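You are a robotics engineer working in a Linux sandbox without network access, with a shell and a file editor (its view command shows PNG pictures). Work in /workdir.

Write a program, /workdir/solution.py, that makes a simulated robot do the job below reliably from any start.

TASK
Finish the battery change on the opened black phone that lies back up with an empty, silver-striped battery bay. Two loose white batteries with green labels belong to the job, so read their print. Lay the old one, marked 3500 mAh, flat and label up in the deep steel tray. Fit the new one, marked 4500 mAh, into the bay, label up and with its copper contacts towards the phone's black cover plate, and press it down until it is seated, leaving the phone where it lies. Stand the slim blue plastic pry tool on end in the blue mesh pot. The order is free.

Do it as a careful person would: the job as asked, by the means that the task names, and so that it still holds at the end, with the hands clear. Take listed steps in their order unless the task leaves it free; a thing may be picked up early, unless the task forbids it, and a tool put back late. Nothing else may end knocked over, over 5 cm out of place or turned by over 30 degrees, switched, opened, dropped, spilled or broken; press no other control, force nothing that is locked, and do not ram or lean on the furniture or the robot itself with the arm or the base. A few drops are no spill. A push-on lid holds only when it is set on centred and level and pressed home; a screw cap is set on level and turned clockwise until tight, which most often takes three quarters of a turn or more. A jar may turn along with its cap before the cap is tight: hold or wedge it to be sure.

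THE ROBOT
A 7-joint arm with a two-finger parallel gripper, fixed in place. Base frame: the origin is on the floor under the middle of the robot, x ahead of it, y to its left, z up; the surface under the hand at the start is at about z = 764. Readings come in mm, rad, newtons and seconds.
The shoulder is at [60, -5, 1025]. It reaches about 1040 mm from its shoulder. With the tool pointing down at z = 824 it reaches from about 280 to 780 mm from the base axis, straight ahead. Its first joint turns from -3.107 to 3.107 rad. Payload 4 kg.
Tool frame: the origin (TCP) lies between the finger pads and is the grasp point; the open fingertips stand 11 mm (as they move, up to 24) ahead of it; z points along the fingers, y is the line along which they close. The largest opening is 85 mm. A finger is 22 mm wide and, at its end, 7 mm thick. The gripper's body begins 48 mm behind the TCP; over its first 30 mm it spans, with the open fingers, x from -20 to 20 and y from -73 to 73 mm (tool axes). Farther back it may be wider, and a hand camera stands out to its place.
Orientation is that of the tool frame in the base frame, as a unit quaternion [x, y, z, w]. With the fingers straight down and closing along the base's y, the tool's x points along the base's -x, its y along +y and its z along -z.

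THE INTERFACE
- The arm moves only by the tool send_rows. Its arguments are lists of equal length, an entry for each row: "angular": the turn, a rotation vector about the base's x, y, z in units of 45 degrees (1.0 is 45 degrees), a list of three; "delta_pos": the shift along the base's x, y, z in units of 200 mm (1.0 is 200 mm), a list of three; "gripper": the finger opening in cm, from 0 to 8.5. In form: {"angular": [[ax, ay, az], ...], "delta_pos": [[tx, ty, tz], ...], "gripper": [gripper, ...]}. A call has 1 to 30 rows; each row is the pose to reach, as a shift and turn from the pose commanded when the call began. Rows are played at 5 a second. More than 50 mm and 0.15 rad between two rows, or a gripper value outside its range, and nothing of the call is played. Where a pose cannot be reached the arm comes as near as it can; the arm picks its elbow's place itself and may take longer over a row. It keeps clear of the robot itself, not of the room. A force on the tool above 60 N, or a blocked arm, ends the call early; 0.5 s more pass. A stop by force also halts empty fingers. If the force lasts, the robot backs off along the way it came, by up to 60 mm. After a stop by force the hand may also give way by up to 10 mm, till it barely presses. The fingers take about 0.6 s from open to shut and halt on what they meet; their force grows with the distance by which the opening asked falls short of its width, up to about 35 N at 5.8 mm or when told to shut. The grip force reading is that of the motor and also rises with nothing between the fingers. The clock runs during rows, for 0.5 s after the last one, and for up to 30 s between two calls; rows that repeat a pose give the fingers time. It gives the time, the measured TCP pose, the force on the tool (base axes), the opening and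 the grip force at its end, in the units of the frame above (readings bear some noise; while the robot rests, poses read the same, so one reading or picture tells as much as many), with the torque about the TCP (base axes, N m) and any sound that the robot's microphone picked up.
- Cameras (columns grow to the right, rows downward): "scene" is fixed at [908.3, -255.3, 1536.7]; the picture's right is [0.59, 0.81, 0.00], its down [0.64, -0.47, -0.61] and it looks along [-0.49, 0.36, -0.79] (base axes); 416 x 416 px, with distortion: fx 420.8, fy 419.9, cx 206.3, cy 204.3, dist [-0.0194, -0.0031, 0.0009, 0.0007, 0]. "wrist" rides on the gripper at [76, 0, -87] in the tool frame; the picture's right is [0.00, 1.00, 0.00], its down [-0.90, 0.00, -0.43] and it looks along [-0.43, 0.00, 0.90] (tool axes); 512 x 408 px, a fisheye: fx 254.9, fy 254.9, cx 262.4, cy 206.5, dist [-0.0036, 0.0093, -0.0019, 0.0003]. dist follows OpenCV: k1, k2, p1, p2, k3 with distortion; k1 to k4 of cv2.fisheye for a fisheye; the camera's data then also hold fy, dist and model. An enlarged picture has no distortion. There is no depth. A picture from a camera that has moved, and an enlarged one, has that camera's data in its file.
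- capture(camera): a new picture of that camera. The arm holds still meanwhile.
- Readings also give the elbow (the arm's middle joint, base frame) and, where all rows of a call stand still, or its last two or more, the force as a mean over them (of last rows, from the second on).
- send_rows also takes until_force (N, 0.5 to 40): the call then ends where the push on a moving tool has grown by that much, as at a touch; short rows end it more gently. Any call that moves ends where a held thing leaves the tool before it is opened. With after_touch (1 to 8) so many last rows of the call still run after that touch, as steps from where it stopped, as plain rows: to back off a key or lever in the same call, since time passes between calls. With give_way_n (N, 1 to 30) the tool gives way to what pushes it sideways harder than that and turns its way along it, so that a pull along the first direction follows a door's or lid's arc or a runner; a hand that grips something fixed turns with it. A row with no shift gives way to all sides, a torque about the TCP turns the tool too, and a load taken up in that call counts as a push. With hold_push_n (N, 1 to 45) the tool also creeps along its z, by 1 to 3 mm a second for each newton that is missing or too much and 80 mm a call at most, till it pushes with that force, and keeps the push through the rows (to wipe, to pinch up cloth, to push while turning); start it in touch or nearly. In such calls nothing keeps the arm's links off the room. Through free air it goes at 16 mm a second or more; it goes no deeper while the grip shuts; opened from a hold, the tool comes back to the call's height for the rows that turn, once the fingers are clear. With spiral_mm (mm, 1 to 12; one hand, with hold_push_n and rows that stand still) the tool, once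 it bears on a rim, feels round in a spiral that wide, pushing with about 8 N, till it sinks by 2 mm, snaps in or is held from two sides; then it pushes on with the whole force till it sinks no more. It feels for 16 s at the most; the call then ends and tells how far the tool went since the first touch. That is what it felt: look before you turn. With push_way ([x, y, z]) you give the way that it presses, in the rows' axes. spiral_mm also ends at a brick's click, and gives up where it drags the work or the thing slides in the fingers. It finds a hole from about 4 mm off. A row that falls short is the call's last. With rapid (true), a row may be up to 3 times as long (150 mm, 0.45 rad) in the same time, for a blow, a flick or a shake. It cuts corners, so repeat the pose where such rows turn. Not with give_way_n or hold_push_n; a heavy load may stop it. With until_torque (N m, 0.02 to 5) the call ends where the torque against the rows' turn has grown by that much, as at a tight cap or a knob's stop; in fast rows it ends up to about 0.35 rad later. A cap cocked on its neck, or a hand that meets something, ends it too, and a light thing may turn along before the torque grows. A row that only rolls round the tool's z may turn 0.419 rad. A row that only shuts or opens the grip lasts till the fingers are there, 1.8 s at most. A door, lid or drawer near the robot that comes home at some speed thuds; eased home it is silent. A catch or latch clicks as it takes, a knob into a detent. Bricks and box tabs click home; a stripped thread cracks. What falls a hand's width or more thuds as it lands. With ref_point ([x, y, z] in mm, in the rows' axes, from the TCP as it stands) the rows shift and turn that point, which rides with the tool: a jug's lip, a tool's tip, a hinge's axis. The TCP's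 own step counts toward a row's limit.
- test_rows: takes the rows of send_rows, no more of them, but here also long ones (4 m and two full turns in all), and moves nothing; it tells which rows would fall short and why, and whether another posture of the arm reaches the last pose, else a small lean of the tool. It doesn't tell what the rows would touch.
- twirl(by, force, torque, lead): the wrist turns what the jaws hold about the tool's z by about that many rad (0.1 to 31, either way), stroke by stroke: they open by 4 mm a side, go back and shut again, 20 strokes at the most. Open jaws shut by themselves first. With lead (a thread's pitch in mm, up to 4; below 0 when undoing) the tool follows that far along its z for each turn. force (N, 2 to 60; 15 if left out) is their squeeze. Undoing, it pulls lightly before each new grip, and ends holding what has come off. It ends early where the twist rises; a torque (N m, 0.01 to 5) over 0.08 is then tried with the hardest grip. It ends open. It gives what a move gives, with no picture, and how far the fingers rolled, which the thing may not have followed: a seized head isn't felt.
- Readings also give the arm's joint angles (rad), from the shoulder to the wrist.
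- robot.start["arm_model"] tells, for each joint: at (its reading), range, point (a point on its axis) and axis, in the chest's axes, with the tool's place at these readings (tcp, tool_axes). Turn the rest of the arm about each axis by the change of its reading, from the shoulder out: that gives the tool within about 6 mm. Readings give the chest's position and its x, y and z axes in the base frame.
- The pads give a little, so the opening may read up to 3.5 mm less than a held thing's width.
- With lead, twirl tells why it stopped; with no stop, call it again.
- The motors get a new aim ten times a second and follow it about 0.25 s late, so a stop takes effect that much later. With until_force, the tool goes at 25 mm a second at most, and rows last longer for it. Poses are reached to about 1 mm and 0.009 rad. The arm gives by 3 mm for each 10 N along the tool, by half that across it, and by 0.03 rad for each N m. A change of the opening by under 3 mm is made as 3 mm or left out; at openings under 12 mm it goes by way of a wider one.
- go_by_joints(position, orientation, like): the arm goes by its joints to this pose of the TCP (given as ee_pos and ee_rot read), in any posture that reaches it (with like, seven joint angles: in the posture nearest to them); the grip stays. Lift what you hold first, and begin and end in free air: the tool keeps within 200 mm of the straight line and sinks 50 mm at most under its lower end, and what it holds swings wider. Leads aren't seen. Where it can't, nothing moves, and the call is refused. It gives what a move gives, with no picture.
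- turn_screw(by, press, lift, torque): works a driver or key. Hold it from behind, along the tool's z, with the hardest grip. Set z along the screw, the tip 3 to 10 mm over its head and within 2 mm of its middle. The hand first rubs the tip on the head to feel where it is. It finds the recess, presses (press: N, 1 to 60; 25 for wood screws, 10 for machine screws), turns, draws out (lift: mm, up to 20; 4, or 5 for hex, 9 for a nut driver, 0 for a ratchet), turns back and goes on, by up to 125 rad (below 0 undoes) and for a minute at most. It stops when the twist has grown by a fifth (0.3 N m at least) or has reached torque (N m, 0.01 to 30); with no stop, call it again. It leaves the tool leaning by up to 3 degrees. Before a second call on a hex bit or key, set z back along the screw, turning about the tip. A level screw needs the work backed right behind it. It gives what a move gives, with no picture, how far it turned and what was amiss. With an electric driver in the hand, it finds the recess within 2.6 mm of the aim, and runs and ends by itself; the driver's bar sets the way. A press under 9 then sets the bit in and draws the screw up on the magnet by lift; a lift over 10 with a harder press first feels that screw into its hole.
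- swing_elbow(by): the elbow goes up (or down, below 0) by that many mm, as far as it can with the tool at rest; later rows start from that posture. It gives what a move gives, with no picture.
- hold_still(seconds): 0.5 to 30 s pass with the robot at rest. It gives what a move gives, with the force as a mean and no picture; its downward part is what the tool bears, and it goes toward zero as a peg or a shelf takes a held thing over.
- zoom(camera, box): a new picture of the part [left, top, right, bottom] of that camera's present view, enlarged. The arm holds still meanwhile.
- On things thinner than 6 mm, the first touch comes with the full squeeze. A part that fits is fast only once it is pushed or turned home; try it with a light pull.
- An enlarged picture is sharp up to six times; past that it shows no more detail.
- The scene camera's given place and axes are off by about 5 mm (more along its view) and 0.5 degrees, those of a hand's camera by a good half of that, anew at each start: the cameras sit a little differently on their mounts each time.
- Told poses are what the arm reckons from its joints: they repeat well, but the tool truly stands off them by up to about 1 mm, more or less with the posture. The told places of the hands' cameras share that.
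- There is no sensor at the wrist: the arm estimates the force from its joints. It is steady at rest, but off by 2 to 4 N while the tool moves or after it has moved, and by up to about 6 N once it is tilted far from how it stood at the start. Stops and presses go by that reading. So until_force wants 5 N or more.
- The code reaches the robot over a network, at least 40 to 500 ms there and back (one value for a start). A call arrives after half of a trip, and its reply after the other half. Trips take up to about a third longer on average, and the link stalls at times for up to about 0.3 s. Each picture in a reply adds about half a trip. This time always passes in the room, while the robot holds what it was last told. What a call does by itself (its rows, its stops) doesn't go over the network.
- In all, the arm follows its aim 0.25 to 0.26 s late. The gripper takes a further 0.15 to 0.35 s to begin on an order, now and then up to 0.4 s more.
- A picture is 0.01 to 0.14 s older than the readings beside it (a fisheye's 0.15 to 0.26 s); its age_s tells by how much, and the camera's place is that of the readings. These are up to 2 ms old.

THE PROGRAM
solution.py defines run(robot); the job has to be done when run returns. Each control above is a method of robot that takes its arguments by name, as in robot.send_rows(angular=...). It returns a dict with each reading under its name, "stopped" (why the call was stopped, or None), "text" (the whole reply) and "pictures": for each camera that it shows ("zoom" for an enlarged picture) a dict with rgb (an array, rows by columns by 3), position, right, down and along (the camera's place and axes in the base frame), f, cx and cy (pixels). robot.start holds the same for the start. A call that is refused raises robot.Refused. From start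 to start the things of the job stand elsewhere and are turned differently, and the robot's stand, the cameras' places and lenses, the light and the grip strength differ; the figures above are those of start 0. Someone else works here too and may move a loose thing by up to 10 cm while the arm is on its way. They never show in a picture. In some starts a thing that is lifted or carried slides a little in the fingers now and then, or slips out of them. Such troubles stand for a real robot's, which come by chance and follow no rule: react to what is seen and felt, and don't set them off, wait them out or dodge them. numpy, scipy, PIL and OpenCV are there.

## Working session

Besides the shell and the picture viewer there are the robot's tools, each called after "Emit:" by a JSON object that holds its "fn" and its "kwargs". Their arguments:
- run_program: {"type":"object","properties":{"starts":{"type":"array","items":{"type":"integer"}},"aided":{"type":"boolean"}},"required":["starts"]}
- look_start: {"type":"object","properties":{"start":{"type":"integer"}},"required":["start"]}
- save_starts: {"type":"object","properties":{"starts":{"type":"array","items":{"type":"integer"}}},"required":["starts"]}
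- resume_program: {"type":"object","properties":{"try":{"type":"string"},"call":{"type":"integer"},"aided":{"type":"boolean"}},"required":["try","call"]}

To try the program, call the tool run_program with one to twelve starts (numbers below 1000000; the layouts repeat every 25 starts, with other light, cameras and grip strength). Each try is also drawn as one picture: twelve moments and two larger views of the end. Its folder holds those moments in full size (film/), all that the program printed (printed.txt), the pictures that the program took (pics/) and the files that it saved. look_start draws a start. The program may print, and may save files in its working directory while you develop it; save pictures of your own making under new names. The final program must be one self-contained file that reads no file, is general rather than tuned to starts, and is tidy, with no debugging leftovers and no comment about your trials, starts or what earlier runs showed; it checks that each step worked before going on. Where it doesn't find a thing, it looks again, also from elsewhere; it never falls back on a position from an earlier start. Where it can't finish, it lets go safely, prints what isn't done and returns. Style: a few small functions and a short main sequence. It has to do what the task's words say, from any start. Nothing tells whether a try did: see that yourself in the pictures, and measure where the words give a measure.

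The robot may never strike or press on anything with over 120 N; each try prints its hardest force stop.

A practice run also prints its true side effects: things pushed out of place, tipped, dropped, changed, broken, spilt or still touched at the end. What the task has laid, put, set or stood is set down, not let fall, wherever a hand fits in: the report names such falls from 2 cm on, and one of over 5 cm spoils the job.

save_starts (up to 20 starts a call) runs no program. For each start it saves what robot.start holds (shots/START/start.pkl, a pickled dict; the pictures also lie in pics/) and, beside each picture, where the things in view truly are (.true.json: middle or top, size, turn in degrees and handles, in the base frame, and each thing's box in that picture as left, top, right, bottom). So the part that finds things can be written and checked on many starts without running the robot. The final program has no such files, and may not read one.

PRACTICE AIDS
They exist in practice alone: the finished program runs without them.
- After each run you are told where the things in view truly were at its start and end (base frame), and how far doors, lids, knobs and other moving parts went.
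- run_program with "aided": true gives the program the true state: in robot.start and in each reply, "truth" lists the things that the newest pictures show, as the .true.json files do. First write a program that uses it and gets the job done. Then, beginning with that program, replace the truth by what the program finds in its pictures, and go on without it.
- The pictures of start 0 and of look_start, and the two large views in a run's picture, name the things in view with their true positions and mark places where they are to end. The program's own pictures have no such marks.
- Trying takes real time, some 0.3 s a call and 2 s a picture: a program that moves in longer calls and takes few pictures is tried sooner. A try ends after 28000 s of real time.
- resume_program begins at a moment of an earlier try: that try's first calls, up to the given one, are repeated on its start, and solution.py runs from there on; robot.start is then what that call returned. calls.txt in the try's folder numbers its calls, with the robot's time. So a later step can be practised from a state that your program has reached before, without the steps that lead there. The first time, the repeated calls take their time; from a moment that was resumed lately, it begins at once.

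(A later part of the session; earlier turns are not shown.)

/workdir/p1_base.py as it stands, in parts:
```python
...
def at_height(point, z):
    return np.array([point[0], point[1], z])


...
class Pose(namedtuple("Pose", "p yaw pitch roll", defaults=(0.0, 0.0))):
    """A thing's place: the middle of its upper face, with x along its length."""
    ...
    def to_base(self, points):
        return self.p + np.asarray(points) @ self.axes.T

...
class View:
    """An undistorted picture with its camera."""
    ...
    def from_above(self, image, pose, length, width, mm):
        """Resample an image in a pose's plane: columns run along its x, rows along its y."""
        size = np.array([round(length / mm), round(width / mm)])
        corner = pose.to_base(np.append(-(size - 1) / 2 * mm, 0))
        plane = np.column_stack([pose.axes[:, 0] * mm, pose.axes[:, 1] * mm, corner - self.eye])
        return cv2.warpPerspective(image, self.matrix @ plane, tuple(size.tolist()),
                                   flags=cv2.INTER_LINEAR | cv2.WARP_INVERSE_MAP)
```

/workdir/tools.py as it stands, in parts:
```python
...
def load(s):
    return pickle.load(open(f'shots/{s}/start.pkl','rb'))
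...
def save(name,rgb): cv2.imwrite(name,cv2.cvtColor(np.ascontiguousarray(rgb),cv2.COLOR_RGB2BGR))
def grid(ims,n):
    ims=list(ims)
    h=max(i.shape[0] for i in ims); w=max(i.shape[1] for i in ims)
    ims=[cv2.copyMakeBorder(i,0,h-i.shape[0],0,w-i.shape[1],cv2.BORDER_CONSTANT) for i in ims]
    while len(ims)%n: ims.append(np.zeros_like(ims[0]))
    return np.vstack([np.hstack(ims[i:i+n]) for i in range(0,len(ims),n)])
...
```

Emit:
{"fn": "run_program", "kwargs": {"starts": [8,10,11,5,16,20,1,15], "aided": true}}

```text
start 8: the program ran to its end; ended at 47 s after 30 calls; force stops 0; side effects: none; picture: runs/011_start8/film.png
truly, at the start (base frame, mm): old 3500 mAh battery middle [651.0, 368.0, 766.0], turned -45.0 degrees; inside of the steel wash tray top [513.0, 298.0, 767.0], turned 131.0 degrees; smartphone middle [648.0, 202.0, 770.0], turned 50.0 degrees; pry tool middle [672.0, 74.0, 770.0], turned 61.0 degrees; blue tool pot top [764.0, 28.0, 767.0], turned -45.0 degrees; board shield middle [610.0, 234.0, 773.0], turned 50.0 degrees; steel wash tray middle [513.0, 298.0, 779.0], turned 131.0 degrees; small work mat top [693.0, 178.0, 767.0], turned -45.0 degrees; mesh tool pot middle [764.0, 28.0, 808.0], turned -45.0 degrees
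truly, at the end (base frame, mm): old 3500 mAh battery middle [651.0, 368.0, 766.0], turned -45.0 degrees; inside of the steel wash tray top [513.0, 298.0, 767.0], turned 131.0 degrees; smartphone middle [648.0, 202.0, 770.0], turned 50.0 degrees; pry tool middle [672.0, 74.0, 770.0], turned 61.0 degrees; blue tool pot top [764.0, 28.0, 767.0], turned -45.0 degrees
truly, parts that move: white phone power key slides from 0 (shut) to 0 (open) mm: -0 at the start, -0 to -0 on the way, -0 at the end; heat button slides from 0 (shut) to 2 (open) mm: -0 at the start, -0 to -0 on the way, -0 at the end; white phone charging port slides from 0 (shut) to 0 (open) mm: 0 at the start, 0 to 0 on the way, 0 at the end; vacuum button slides from 0 (shut) to 2 (open) mm: -0 at the start, -0 to -0 on the way, -0 at the end; sixty degree key slides from 0 (shut) to 2 (open) mm: -0 at the start, -0 to -0 on the way, -0 at the end; plus key slides from 0 (shut) to 2 (open) mm: -0 at the start, -0 to -0 on the way, -0 at the end; minus key slides from 0 (shut) to 2 (open) mm: -0 at the start, -0 to -0 on the way, -0 at the end; earbud case lid turns from 0 (shut) to 100 (open) degrees: -0 at the start, -0 to -0 on the way, -0 at the end

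start 10: the program ran to its end; ended at 58 s after 28 calls; force stops 0; side effects: none; picture: runs/011_start10/film.png
truly, at the start (base frame, mm): old 3500 mAh battery middle [438.0, 297.0, 766.0], turned -45.0 degrees; inside of the steel wash tray top [283.0, 269.0, 767.0], turned 45.0 degrees; smartphone middle [452.0, 156.0, 770.0], turned -45.0 degrees; pry tool middle [495.0, 25.0, 770.0], turned 146.0 degrees; blue tool pot top [552.0, -42.0, 767.0], turned -45.0 degrees; spare parts box middle [557.0, 433.0, 1024.0], turned -44.0 degrees; spare parts box middle [560.0, 436.0, 997.0], turned -44.0 degrees; spare parts box middle [560.0, 436.0, 970.0], turned -45.0 degrees; spare parts box middle [624.0, 368.0, 1024.0], turned -45.0 degrees; spare parts box middle [627.0, 370.0, 997.0], turned -46.0 degrees; spare parts box middle [487.0, 506.0, 1021.0], turned -44.0 degrees; spare parts box middle [626.0, 371.0, 970.0], turned -45.0 degrees; spare parts box middle [495.0, 502.0, 970.0], turned -44.0 degrees; spare parts box middle [488.0, 509.0, 996.0], turned -45.0 degrees; jar lid middle [450.0, 470.0, 847.0], turned -45.0 degrees; spare parts box middle [695.0, 302.0, 970.0], turned -45.0 degrees
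truly, at the end (base frame, mm): old 3500 mAh battery middle [438.0, 297.0, 766.0], turned -45.0 degrees; inside of the steel wash tray top [283.0, 269.0, 767.0], turned 45.0 degrees; smartphone middle [452.0, 156.0, 770.0], turned -45.0 degrees; pry tool middle [495.0, 25.0, 770.0], turned 146.0 degrees; blue tool pot top [552.0, -42.0, 767.0], turned -45.0 degrees; mesh tool pot middle [552.0, -42.0, 808.0], turned -45.0 degrees; thick usb plug middle [694.0, -134.0, 774.0], turned 25.0 degrees; olive edged phone charging port middle [754.0, -274.0, 770.0], slid to 0.0 (shut 0.0, open 0.0); display frame middle [704.0, -70.0, 767.0], turned -32.0 degrees; water damaged phone charging port middle [763.0, -263.0, 779.0], slid to 0.0 (shut 0.0, open 0.0); small work mat top [481.0, 108.0, 767.0], turned -45.0 degrees
truly, parts that move: bent tweezer leg turns from 0 (shut) to 5 (open) degrees: -0 at the start, -0 to -0 on the way, -0 at the end; white phone charging port slides from 0 (shut) to 0 (open) mm: 0 at the start, 0 to 0 on the way, 0 at the end; white phone power key slides from 0 (shut) to 0 (open) mm: -0 at the start, -0 to -0 on the way, -0 at the end; shallow bench drawer slides from 0 (shut) to 270 (open) mm: 0 at the start, 0 to 0 on the way, 0 at the end; earbud case lid turns from 0 (shut) to 100 (open) degrees: -0 at the start, -0 to -0 on the way, -0 at the end; olive edged phone charging port slides from 0 (shut) to 0 (open) mm: 0 at the start, 0 to 0 on the way, 0 at the end; water damaged phone charging port slides from 0 (shut) to 0 (open) mm: 0 at the start, 0 to 0 on the way, 0 at the end
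missing steel wash tray

start 11: the program ran to its end; ended at 50 s after 30 calls; force stops 0; side effects: none; picture: runs/011_start11/film.png
truly, at the start (base frame, mm): old 3500 mAh battery middle [650.0, 227.0, 766.0], turned -45.0 degrees; inside of the steel wash tray top [483.0, 168.0, 767.0], turned -122.0 degrees; smartphone middle [687.0, 103.0, 770.0], turned -50.0 degrees; pry tool middle [699.0, -43.0, 770.0], turned 5.0 degrees; blue tool pot top [755.0, -124.0, 767.0], turned 136.0 degrees; steel wash tray middle [483.0, 168.0, 779.0], turned -122.0 degrees; small work mat top [693.0, 37.0, 767.0], turned -45.0 degrees; board shield middle [724.0, 134.0, 773.0], turned -50.0 degrees; shallow bench drawer middle [619.0, 143.0, 707.0], slid to 0.0 (shut 0.0, open 270.0); new 4500 mAh battery middle [782.0, 54.0, 769.0], turned -45.0 degrees; mesh tool pot middle [755.0, -124.0, 808.0], turned 136.0 degrees; heat button middle [433.0, 322.0, 819.0], slid to -0.0 (shut 0.0, open 2.0); vacuum button middle [434.0, 321.0, 792.0], slid to -0.0 (shut 0.0, open 2.0); usb plug middle [503.0, 323.0, 767.0], turned -57.0 degrees; earbud case lid middle [534.0, 344.0, 779.0], turned to -0.0 degrees (shut 0.0, open 100.0); sixty degree key middle [408.0, 348.0, 817.0], slid to -0.0 (shut 0.0, open 2.0)
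truly, at the end (base frame, mm): old 3500 mAh battery middle [650.0, 227.0, 766.0], turned -45.0 degrees; inside of the steel wash tray top [483.0, 168.0, 767.0], turned -122.0 degrees; smartphone middle [687.0, 103.0, 770.0], turned -50.0 degrees; pry tool middle [699.0, -43.0, 770.0], turned 5.0 degrees; blue tool pot top [755.0, -124.0, 767.0], turned 136.0 degrees; mesh tool pot middle [755.0, -124.0, 808.0], turned 136.0 degrees; white phone charging port middle [627.0, 52.0, 771.0], slid to 0.0 (shut 0.0, open 0.0)
truly, parts that move: shallow bench drawer slides from 0 (shut) to 270 (open) mm: 0 at the start, 0 to 0 on the way, 0 at the end; heat button slides from 0 (shut) to 2 (open) mm: -0 at the start, -0 to -0 on the way, -0 at the end; vacuum button slides from 0 (shut) to 2 (open) mm: -0 at the start, -0 to -0 on the way, -0 at the end; earbud case lid turns from 0 (shut) to 100 (open) degrees: -0 at the start, -0 to -0 on the way, -0 at the end; sixty degree key slides from 0 (shut) to 2 (open) mm: -0 at the start, -0 to -0 on the way, -0 at the end; white phone charging port slides from 0 (shut) to 0 (open) mm: 0 at the start, 0 to 0 on the way, 0 at the end; white phone power key slides from 0 (shut) to 0 (open) mm: -0 at the start, -0 to -0 on the way, -0 at the end; ninety degree key slides from 0 (shut) to 2 (open) mm: -0 at the start, -0 to -0 on the way, -0 at the end

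start 5: the program ran to its end; ended at 61 s after 31 calls; force stops 0; side effects: none; picture: runs/011_start5/film.png
truly, at the start (base frame, mm): old 3500 mAh battery middle [615.0, 262.0, 766.0], turned -45.0 degrees; inside of the steel wash tray top [468.0, 191.0, 767.0], turned 33.0 degrees; smartphone middle [629.0, 120.0, 770.0], turned -45.0 degrees; pry tool middle [713.0, 120.0, 770.0], turned -55.0 degrees; blue tool pot top [728.0, -77.0, 767.0], turned -45.0 degrees; small work mat top [658.0, 73.0, 767.0], turned -45.0 degrees; mesh tool pot middle [728.0, -77.0, 808.0], turned -45.0 degrees; board shield middle [664.0, 155.0, 773.0], turned -45.0 degrees; steel wash tray middle [468.0, 191.0, 779.0], turned 33.0 degrees; new 4500 mAh battery middle [747.0, 90.0, 769.0], turned -45.0 degrees; shallow bench drawer middle [584.0, 178.0, 707.0], slid to 0.0 (shut 0.0, open 270.0); bent tweezers middle [870.0, 1.0, 765.0], turned -36.0 degrees; bent tweezer leg middle [876.0, 1.0, 765.0], turned to -0.0 degrees (shut 0.0, open 5.0); display frame middle [881.0, -105.0, 767.0], turned -32.0 degrees; thick usb plug middle [871.0, -170.0, 774.0], turned 25.0 degrees; heat button middle [398.0, 358.0, 819.0], slid to -0.0 (shut 0.0, open 2.0)
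truly, at the end (base frame, mm): old 3500 mAh battery middle [615.0, 262.0, 766.0], turned -45.0 degrees; inside of the steel wash tray top [468.0, 191.0, 767.0], turned 33.0 degrees; smartphone middle [629.0, 120.0, 770.0], turned -45.0 degrees; pry tool middle [713.0, 120.0, 770.0], turned -55.0 degrees; blue tool pot top [728.0, -77.0, 767.0], turned -45.0 degrees; mesh tool pot middle [728.0, -77.0, 808.0], turned -45.0 degrees
truly, parts that move: shallow bench drawer slides from 0 (shut) to 270 (open) mm: 0 at the start, 0 to 0 on the way, 0 at the end; bent tweezer leg turns from 0 (shut) to 5 (open) degrees: -0 at the start, -0 to -0 on the way, -0 at the end; heat button slides from 0 (shut) to 2 (open) mm: -0 at the start, -0 to -0 on the way, -0 at the end; white phone charging port slides from 0 (shut) to 0 (open) mm: 0 at the start, 0 to 0 on the way, 0 at the end; white phone power key slides from 0 (shut) to 0 (open) mm: -0 at the start, -0 to -0 on the way, -0 at the end; sixty degree key slides from 0 (shut) to 2 (open) mm: -0 at the start, -0 to -0 on the way, -0 at the end; vacuum button slides from 0 (shut) to 2 (open) mm: -0 at the start, -0 to -0 on the way, -0 at the end; ninety degree key slides from 0 (shut) to 2 (open) mm: -0 at the start, -0 to -0 on the way, -0 at the end

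start 16: the program ran to its end; ended at 50 s after 30 calls; force stops 0; side effects: none; picture: runs/011_start16/film.png
truly, at the start (base frame, mm): old 3500 mAh battery middle [580.0, 227.0, 766.0], turned -45.0 degrees; inside of the steel wash tray top [414.0, 174.0, 767.0], turned -9.0 degrees; smartphone middle [611.0, 91.0, 770.0], turned 125.0 degrees; pry tool middle [674.0, 2.0, 770.0], turned 43.0 degrees; blue tool pot top [693.0, -113.0, 767.0], turned -45.0 degrees; perforated silicone pad middle [386.0, 427.0, 863.0], turned -45.0 degrees; earbud case lid middle [464.0, 344.0, 779.0], turned to -0.0 degrees (shut 0.0, open 100.0); screen separator middle [432.0, 468.0, 814.0], turned -45.0 degrees; usb plug middle [432.0, 323.0, 767.0], turned -57.0 degrees; phone back cover middle [259.0, 304.0, 767.0], turned -45.0 degrees; earbud case middle [464.0, 344.0, 767.0], turned -45.0 degrees; spare parts box middle [628.0, 435.0, 1021.0], turned -44.0 degrees; separator cord middle [466.0, 517.0, 836.0]; spare parts box middle [629.0, 439.0, 996.0], turned -45.0 degrees; spare parts box middle [636.0, 432.0, 970.0], turned -44.0 degrees; jar lid middle [591.0, 399.0, 847.0], turned -45.0 degrees
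truly, at the end (base frame, mm): old 3500 mAh battery middle [580.0, 227.0, 766.0], turned -45.0 degrees; inside of the steel wash tray top [414.0, 174.0, 767.0], turned -9.0 degrees; smartphone middle [611.0, 91.0, 770.0], turned 125.0 degrees; pry tool middle [674.0, 2.0, 770.0], turned 43.0 degrees; blue tool pot top [693.0, -113.0, 767.0], turned -45.0 degrees; mesh tool pot middle [693.0, -113.0, 808.0], turned -45.0 degrees; tiny screw middle [569.0, 25.0, 773.0], turned 125.0 degrees; sim tray middle [582.0, 44.0, 771.0], turned -145.0 degrees; board shield middle [571.0, 63.0, 773.0], turned 125.0 degrees; tiny screw middle [606.0, 51.0, 773.0], turned 125.0 degrees; small work mat top [622.0, 37.0, 767.0], turned -45.0 degrees
truly, parts that move: earbud case lid turns from 0 (shut) to 100 (open) degrees: -0 at the start, -0 to -0 on the way, -0 at the end; white phone power key slides from 0 (shut) to 0 (open) mm: -0 at the start, -0 to -0 on the way, -0 at the end; white phone charging port slides from 0 (shut) to 0 (open) mm: 0 at the start, 0 to 0 on the way, 0 at the end; heat button slides from 0 (shut) to 2 (open) mm: -0 at the start, -0 to -0 on the way, -0 at the end; vacuum button slides from 0 (shut) to 2 (open) mm: -0 at the start, -0 to -0 on the way, -0 at the end; shallow bench drawer slides from 0 (shut) to 270 (open) mm: 0 at the start, 0 to 0 on the way, 0 at the end; bent tweezer leg turns from 0 (shut) to 5 (open) degrees: -0 at the start, -0 to -0 on the way, -0 at the end

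start 20: the program ran to its end; ended at 49 s after 30 calls; force stops 0; side effects: none; picture: runs/011_start20/film.png
truly, at the start (base frame, mm): old 3500 mAh battery middle [650.0, 227.0, 766.0], turned -45.0 degrees; inside of the steel wash tray top [474.0, 168.0, 767.0], turned 93.0 degrees; smartphone middle [620.0, 55.0, 770.0], turned 54.0 degrees; pry tool middle [705.0, -60.0, 770.0], turned -31.0 degrees; blue tool pot top [764.0, -113.0, 767.0], turned -45.0 degrees; perforated silicone pad middle [457.0, 427.0, 863.0], turned -45.0 degrees; long usb lead middle [288.0, 523.0, 836.0]; phone back cover middle [330.0, 304.0, 767.0], turned -45.0 degrees; flat usb-a plug of the hanging lead middle [419.0, 655.0, 977.0], turned -45.0 degrees; screen separator middle [502.0, 468.0, 814.0], turned -45.0 degrees; usb plug middle [503.0, 323.0, 767.0], turned -57.0 degrees; earbud case lid middle [534.0, 344.0, 779.0], turned to -0.0 degrees (shut 0.0, open 100.0); separator cord middle [537.0, 517.0, 836.0]; wristwatch middle [535.0, 628.0, 1031.0], turned -45.0 degrees; usb charger middle [444.0, 679.0, 977.0], turned -45.0 degrees; earbud case middle [534.0, 344.0, 767.0], turned -45.0 degrees
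truly, at the end (base frame, mm): old 3500 mAh battery middle [650.0, 227.0, 766.0], turned -45.0 degrees; inside of the steel wash tray top [474.0, 168.0, 767.0], turned 93.0 degrees; smartphone middle [620.0, 55.0, 770.0], turned 54.0 degrees; pry tool middle [705.0, -60.0, 770.0], turned -31.0 degrees; blue tool pot top [764.0, -113.0, 767.0], turned -45.0 degrees; mesh tool pot middle [764.0, -113.0, 808.0], turned -45.0 degrees; board shield middle [580.0, 83.0, 773.0], turned 54.0 degrees; white phone charging port middle [684.0, 9.0, 771.0], slid to 0.0 (shut 0.0, open 0.0)
truly, parts that move: earbud case lid turns from 0 (shut) to 100 (open) degrees: -0 at the start, -0 to -0 on the way, -0 at the end; white phone power key slides from 0 (shut) to 0 (open) mm: -0 at the start, -0 to -0 on the way, -0 at the end; white phone charging port slides from 0 (shut) to 0 (open) mm: 0 at the start, 0 to 0 on the way, 0 at the end; vacuum button slides from 0 (shut) to 2 (open) mm: -0 at the start, -0 to -0 on the way, -0 at the end; heat button slides from 0 (shut) to 2 (open) mm: -0 at the start, -0 to -0 on the way, -0 at the end; shallow bench drawer slides from 0 (shut) to 270 (open) mm: 0 at the start, 0 to 0 on the way, 0 at the end; bent tweezer leg turns from 0 (shut) to 5 (open) degrees: -0 at the start, -0 to -0 on the way, -0 at the end

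start 1: the program ran to its end; ended at 47 s after 30 calls; force stops 0; side effects: none; picture: runs/011_start1/film.png
truly, at the start (base frame, mm): old 3500 mAh battery middle [580.0, 297.0, 766.0], turned -45.0 degrees; inside of the steel wash tray top [435.0, 234.0, 767.0], turned 142.0 degrees; smartphone middle [626.0, 164.0, 770.0], turned 120.0 degrees; pry tool middle [652.0, 25.0, 770.0], turned -46.0 degrees; vacuum button middle [364.0, 391.0, 792.0], slid to -0.0 (shut 0.0, open 2.0); steel wash tray middle [435.0, 234.0, 779.0], turned 142.0 degrees; perforated silicone pad middle [386.0, 498.0, 863.0], turned -46.0 degrees; usb plug middle [432.0, 393.0, 767.0], turned -57.0 degrees; earbud case lid middle [464.0, 415.0, 779.0], turned to -0.0 degrees (shut 0.0, open 100.0); phone back cover middle [259.0, 374.0, 767.0], turned -45.0 degrees; earbud case middle [464.0, 415.0, 767.0], turned -45.0 degrees; jar lid middle [591.0, 470.0, 847.0], turned -45.0 degrees; spare parts box middle [628.0, 506.0, 1021.0], turned -44.0 degrees; spare parts box middle [636.0, 502.0, 970.0], turned -44.0 degrees; spare parts box middle [629.0, 509.0, 996.0], turned -45.0 degrees; screen separator middle [432.0, 538.0, 814.0], turned -45.0 degrees
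truly, at the end (base frame, mm): old 3500 mAh battery middle [580.0, 297.0, 766.0], turned -45.0 degrees; inside of the steel wash tray top [435.0, 234.0, 767.0], turned 142.0 degrees; smartphone middle [626.0, 164.0, 770.0], turned 120.0 degrees; pry tool middle [652.0, 25.0, 770.0], turned -46.0 degrees; blue tool pot top [693.0, -42.0, 767.0], turned -45.0 degrees; mesh tool pot middle [693.0, -42.0, 808.0], turned -45.0 degrees
truly, parts that move: vacuum button slides from 0 (shut) to 2 (open) mm: -0 at the start, -0 to -0 on the way, -0 at the end; earbud case lid turns from 0 (shut) to 100 (open) degrees: -0 at the start, -0 to -0 on the way, -0 at the end; white phone power key slides from 0 (shut) to 0 (open) mm: -0 at the start, -0 to -0 on the way, -0 at the end; heat button slides from 0 (shut) to 2 (open) mm: -0 at the start, -0 to -0 on the way, -0 at the end; shallow bench drawer slides from 0 (shut) to 270 (open) mm: 0 at the start, 0 to 0 on the way, 0 at the end; white phone charging port slides from 0 (shut) to 0 (open) mm: 0 at the start, 0 to 0 on the way, 0 at the end; bent tweezer leg turns from 0 (shut) to 5 (open) degrees: -0 at the start, -0 to -0 on the way, -0 at the end

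start 15: the program ran to its end; ended at 48 s after 30 calls; force stops 0; side effects: none; picture: runs/011_start15/film.png
truly, at the start (base frame, mm): old 3500 mAh battery middle [580.0, 368.0, 766.0], turned -45.0 degrees; inside of the steel wash tray top [424.0, 340.0, 767.0], turned 45.0 degrees; smartphone middle [594.0, 227.0, 770.0], turned -45.0 degrees; pry tool middle [616.0, 86.0, 770.0], turned -112.0 degrees; blue tool pot top [702.0, 38.0, 767.0], turned -142.0 degrees; mesh tool pot middle [702.0, 38.0, 808.0], turned -142.0 degrees; small work mat top [622.0, 179.0, 767.0], turned -45.0 degrees; thick usb plug middle [835.0, -64.0, 774.0], turned 25.0 degrees; new 4500 mAh battery middle [712.0, 196.0, 769.0], turned -45.0 degrees; display frame middle [845.0, 1.0, 767.0], turned -32.0 degrees; board shield middle [629.0, 261.0, 773.0], turned -45.0 degrees; bent tweezers middle [834.0, 107.0, 765.0], turned -36.0 degrees; bent tweezer leg middle [841.0, 107.0, 765.0], turned to -0.0 degrees (shut 0.0, open 5.0)
truly, at the end (base frame, mm): old 3500 mAh battery middle [580.0, 368.0, 766.0], turned -45.0 degrees; inside of the steel wash tray top [424.0, 340.0, 767.0], turned 45.0 degrees; smartphone middle [594.0, 227.0, 770.0], turned -45.0 degrees; pry tool middle [616.0, 86.0, 770.0], turned -112.0 degrees; blue tool pot top [702.0, 38.0, 767.0], turned -142.0 degrees
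truly, parts that move: bent tweezer leg turns from 0 (shut) to 5 (open) degrees: -0 at the start, -0 to -0 on the way, -0 at the end; white phone charging port slides from 0 (shut) to 0 (open) mm: 0 at the start, 0 to 0 on the way, 0 at the end; white phone power key slides from 0 (shut) to 0 (open) mm: -0 at the start, -0 to -0 on the way, -0 at the end; heat button slides from 0 (shut) to 2 (open) mm: -0 at the start, -0 to -0 on the way, -0 at the end; vacuum button slides from 0 (shut) to 2 (open) mm: -0 at the start, -0 to -0 on the way, -0 at the end; earbud case lid turns from 0 (shut) to 100 (open) degrees: -0 at the start, -0 to -0 on the way, -0 at the end; shallow bench drawer slides from 0 (shut) to 270 (open) mm: 0 at the start, 0 to 0 on the way, 0 at the end; earbud case charging port slides from 0 (shut) to 0 (open) mm: 0 at the start, 0 to 0 on the way, 0 at the end
```

```bash
cd /workdir
python3 -c "
from tools import *
rows=[]
for s in (8,10,11,16):
    out=pickle.load(open(f'runs/011_start{s}/out.pkl','rb'))
    if s==8: print([(o['tag'],o['pic']['rgb'].shape[:2],round(o['pic']['f'])) for o in out])
    sel=[o for o in out if o['tag']=='survey']+[o for o in out if o['tag'] in('tray',)]
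    ims=[cv2.resize(o['pic']['rgb'],(360,360),interpolation=cv2.INTER_AREA) for o in sel]
    ims+= [cv2.resize(out[-1]['pic']['rgb'],(360,360),interpolation=cv2.INTER_AREA)]*(4-len(ims))
    rows+=ims
save('view/a.png',grid(rows,4))
"
```

```text
[('survey', (512, 512), 320), ('survey', (512, 512), 320), ('survey', (512, 512), 320), ('tray', (512, 512), 411), ('old', (512, 512), 424), ('old2', (512, 512), 899), ('phone', (512, 512), 379), ('bay', (512, 512), 609), ('bay', (512, 512), 612), ('bay', (512, 512), 611), ('new', (512, 512), 420), ('new2', (512, 512), 906), ('pry', (512, 512), 415), ('pot', (512, 512), 394)]
```

View /workdir/view/a.png

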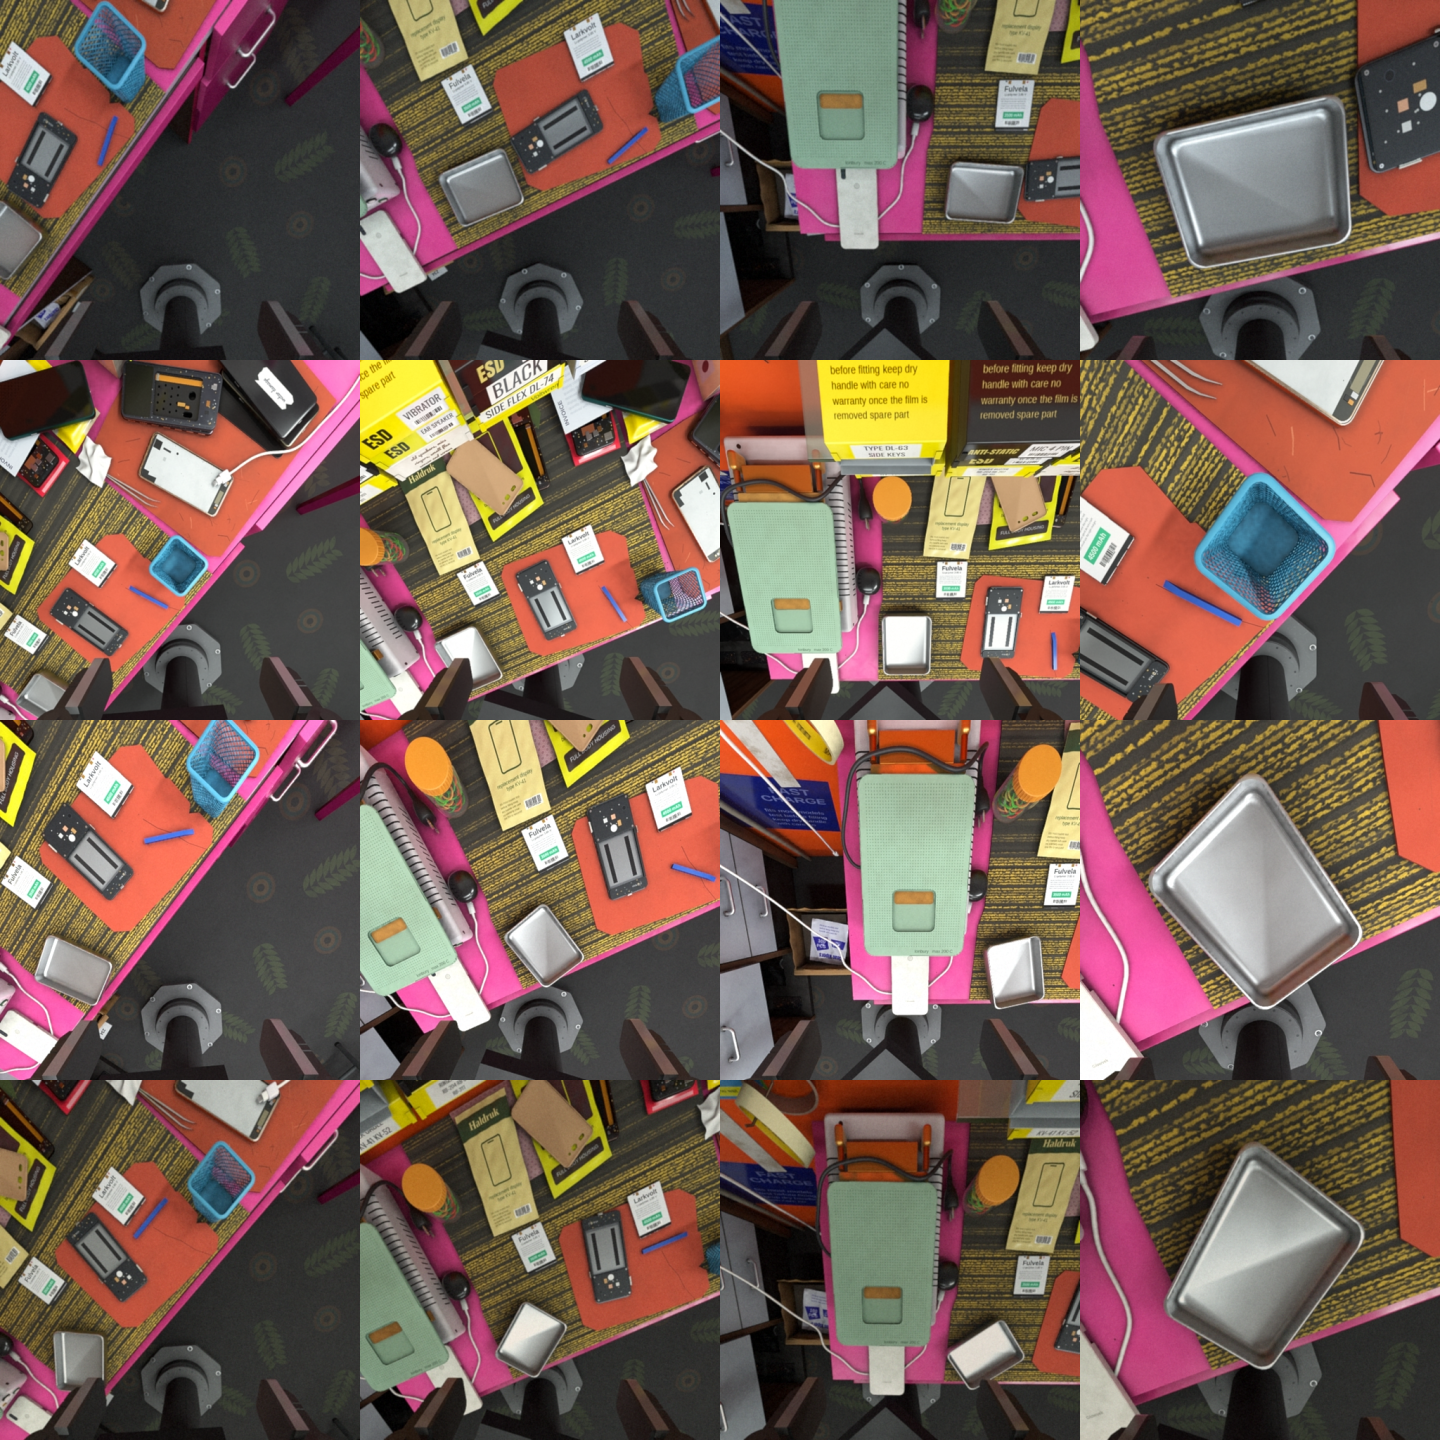

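```bash
cd /workdir; cat > data.py <<'E'
import pickle,glob,numpy as np,cv2
from tools import save,grid,rd
def parts(*names):
    g={}
    exec('\n'.join(open(n).read() for n in names),g); return g
STARTS=(8,10,11,5,16,20,1,15)
def shots(tags,starts=STARTS):
    for s in starts:
        for o in pickle.load(open(f'runs/011_start{s}/out.pkl','rb')):
            if o['tag'] in tags: yield s,o
E
cat > /tmp/c.py <<'E'
import sys; sys.path.insert(0,'/workdir')
from data import *
globals().update(parts('p1_base.py'))
def col(o,name,off,l,w,q=50):
    t=o['T'][name]; v=View(o['pic']); P=Pose(at_height(t['centre'],t['foot_top_z'][1]),t['yaw']+90); P=Pose(P.to_base([*off,0]),P.yaw)
    im=v.from_above(v.rgb,P,l,w,0.5).reshape(-1,3)
    c=np.median(im,0); h=cv2.cvtColor(np.float32(c/255).reshape(1,1,3),cv2.COLOR_RGB2HSV).ravel()
    return '%3d,%3d,%3d h%3d s%.2f'%(*c,h[0],h[1])
for s in STARTS:
    O={o['tag']:o for _,o in shots(('new','pry','pot','old'),(s,))}
    print('%2d'%s,'white',col(O['new'],'new 4500 mAh battery',(0,24),20,4),'| green',col(O['new'],'new 4500 mAh battery',(-14,0),9,34),'| pry',col(O['pry'],'pry tool',(0,0),50,3),'| pot',col(O['pot'],'mesh tool pot',(33,0),2,30),col(O['pot'],'mesh tool pot',(0,0),20,20))
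ims=[]
for s,o in shots(('pot',),(8,10,15)):
    t=o['T']['mesh tool pot']; v=View(o['pic']); ims.append(v.from_above(v.rgb,Pose(at_height(t['centre'],852),t['yaw']),90,90,0.25).astype(np.uint8))
for s,o in shots(('pry',),(10,)):
    t=o['T']['pry tool']; v=View(o['pic']); ims.append(v.from_above(v.rgb,Pose(at_height(t['centre'],773),t['yaw']+90),100,90,0.25).astype(np.uint8))
save('view/a.png',grid(ims,4))
E
python3 /tmp/c.py
```

```text
 8 white 212,223,228 h200 s0.07 | green  71,173,133 h156 s0.59 | pry  49, 83,165 h222 s0.70 | pot  71,149,185 h199 s0.61  34, 70, 92 h202 s0.63
10 white 250,254,253 h156 s0.02 | green 131,216,176 h152 s0.39 | pry  59,105,203 h220 s0.71 | pot  81,130,149 h197 s0.45  46, 92,116 h200 s0.60
11 white 254,254,254 h194 s0.00 | green 117,216,173 h153 s0.46 | pry  95,131,237 h224 s0.60 | pot 147,236,254 h190 s0.42  52, 98,124 h201 s0.58
 5 white 237,250,254 h193 s0.06 | green  95,194,163 h161 s0.51 | pry  70,115,225 h222 s0.69 | pot  78,156,198 h200 s0.61  45, 92,124 h204 s0.64
16 white 205,208,203 h 95 s0.02 | green 121,177,145 h145 s0.32 | pry  50, 79,148 h222 s0.66 | pot  62,124,145 h195 s0.57  31, 65, 80 h198 s0.61
20 white 222,232,243 h210 s0.09 | green  90,187,159 h162 s0.52 | pry  86,130,232 h221 s0.63 | pot  74,165,222 h203 s0.67  46, 93,132 h207 s0.65
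 1 white 247,254,254 h180 s0.03 | green 134,217,185 h157 s0.38 | pry  91,136,235 h221 s0.61 | pot  64,145,180 h198 s0.64  44, 89,111 h199 s0.60
15 white 215,222,229 h212 s0.06 | green  88,175,141 h156 s0.50 | pry  70,105,205 h224 s0.66 | pot 103,176,213 h200 s0.52  36, 74, 98 h203 s0.63
```

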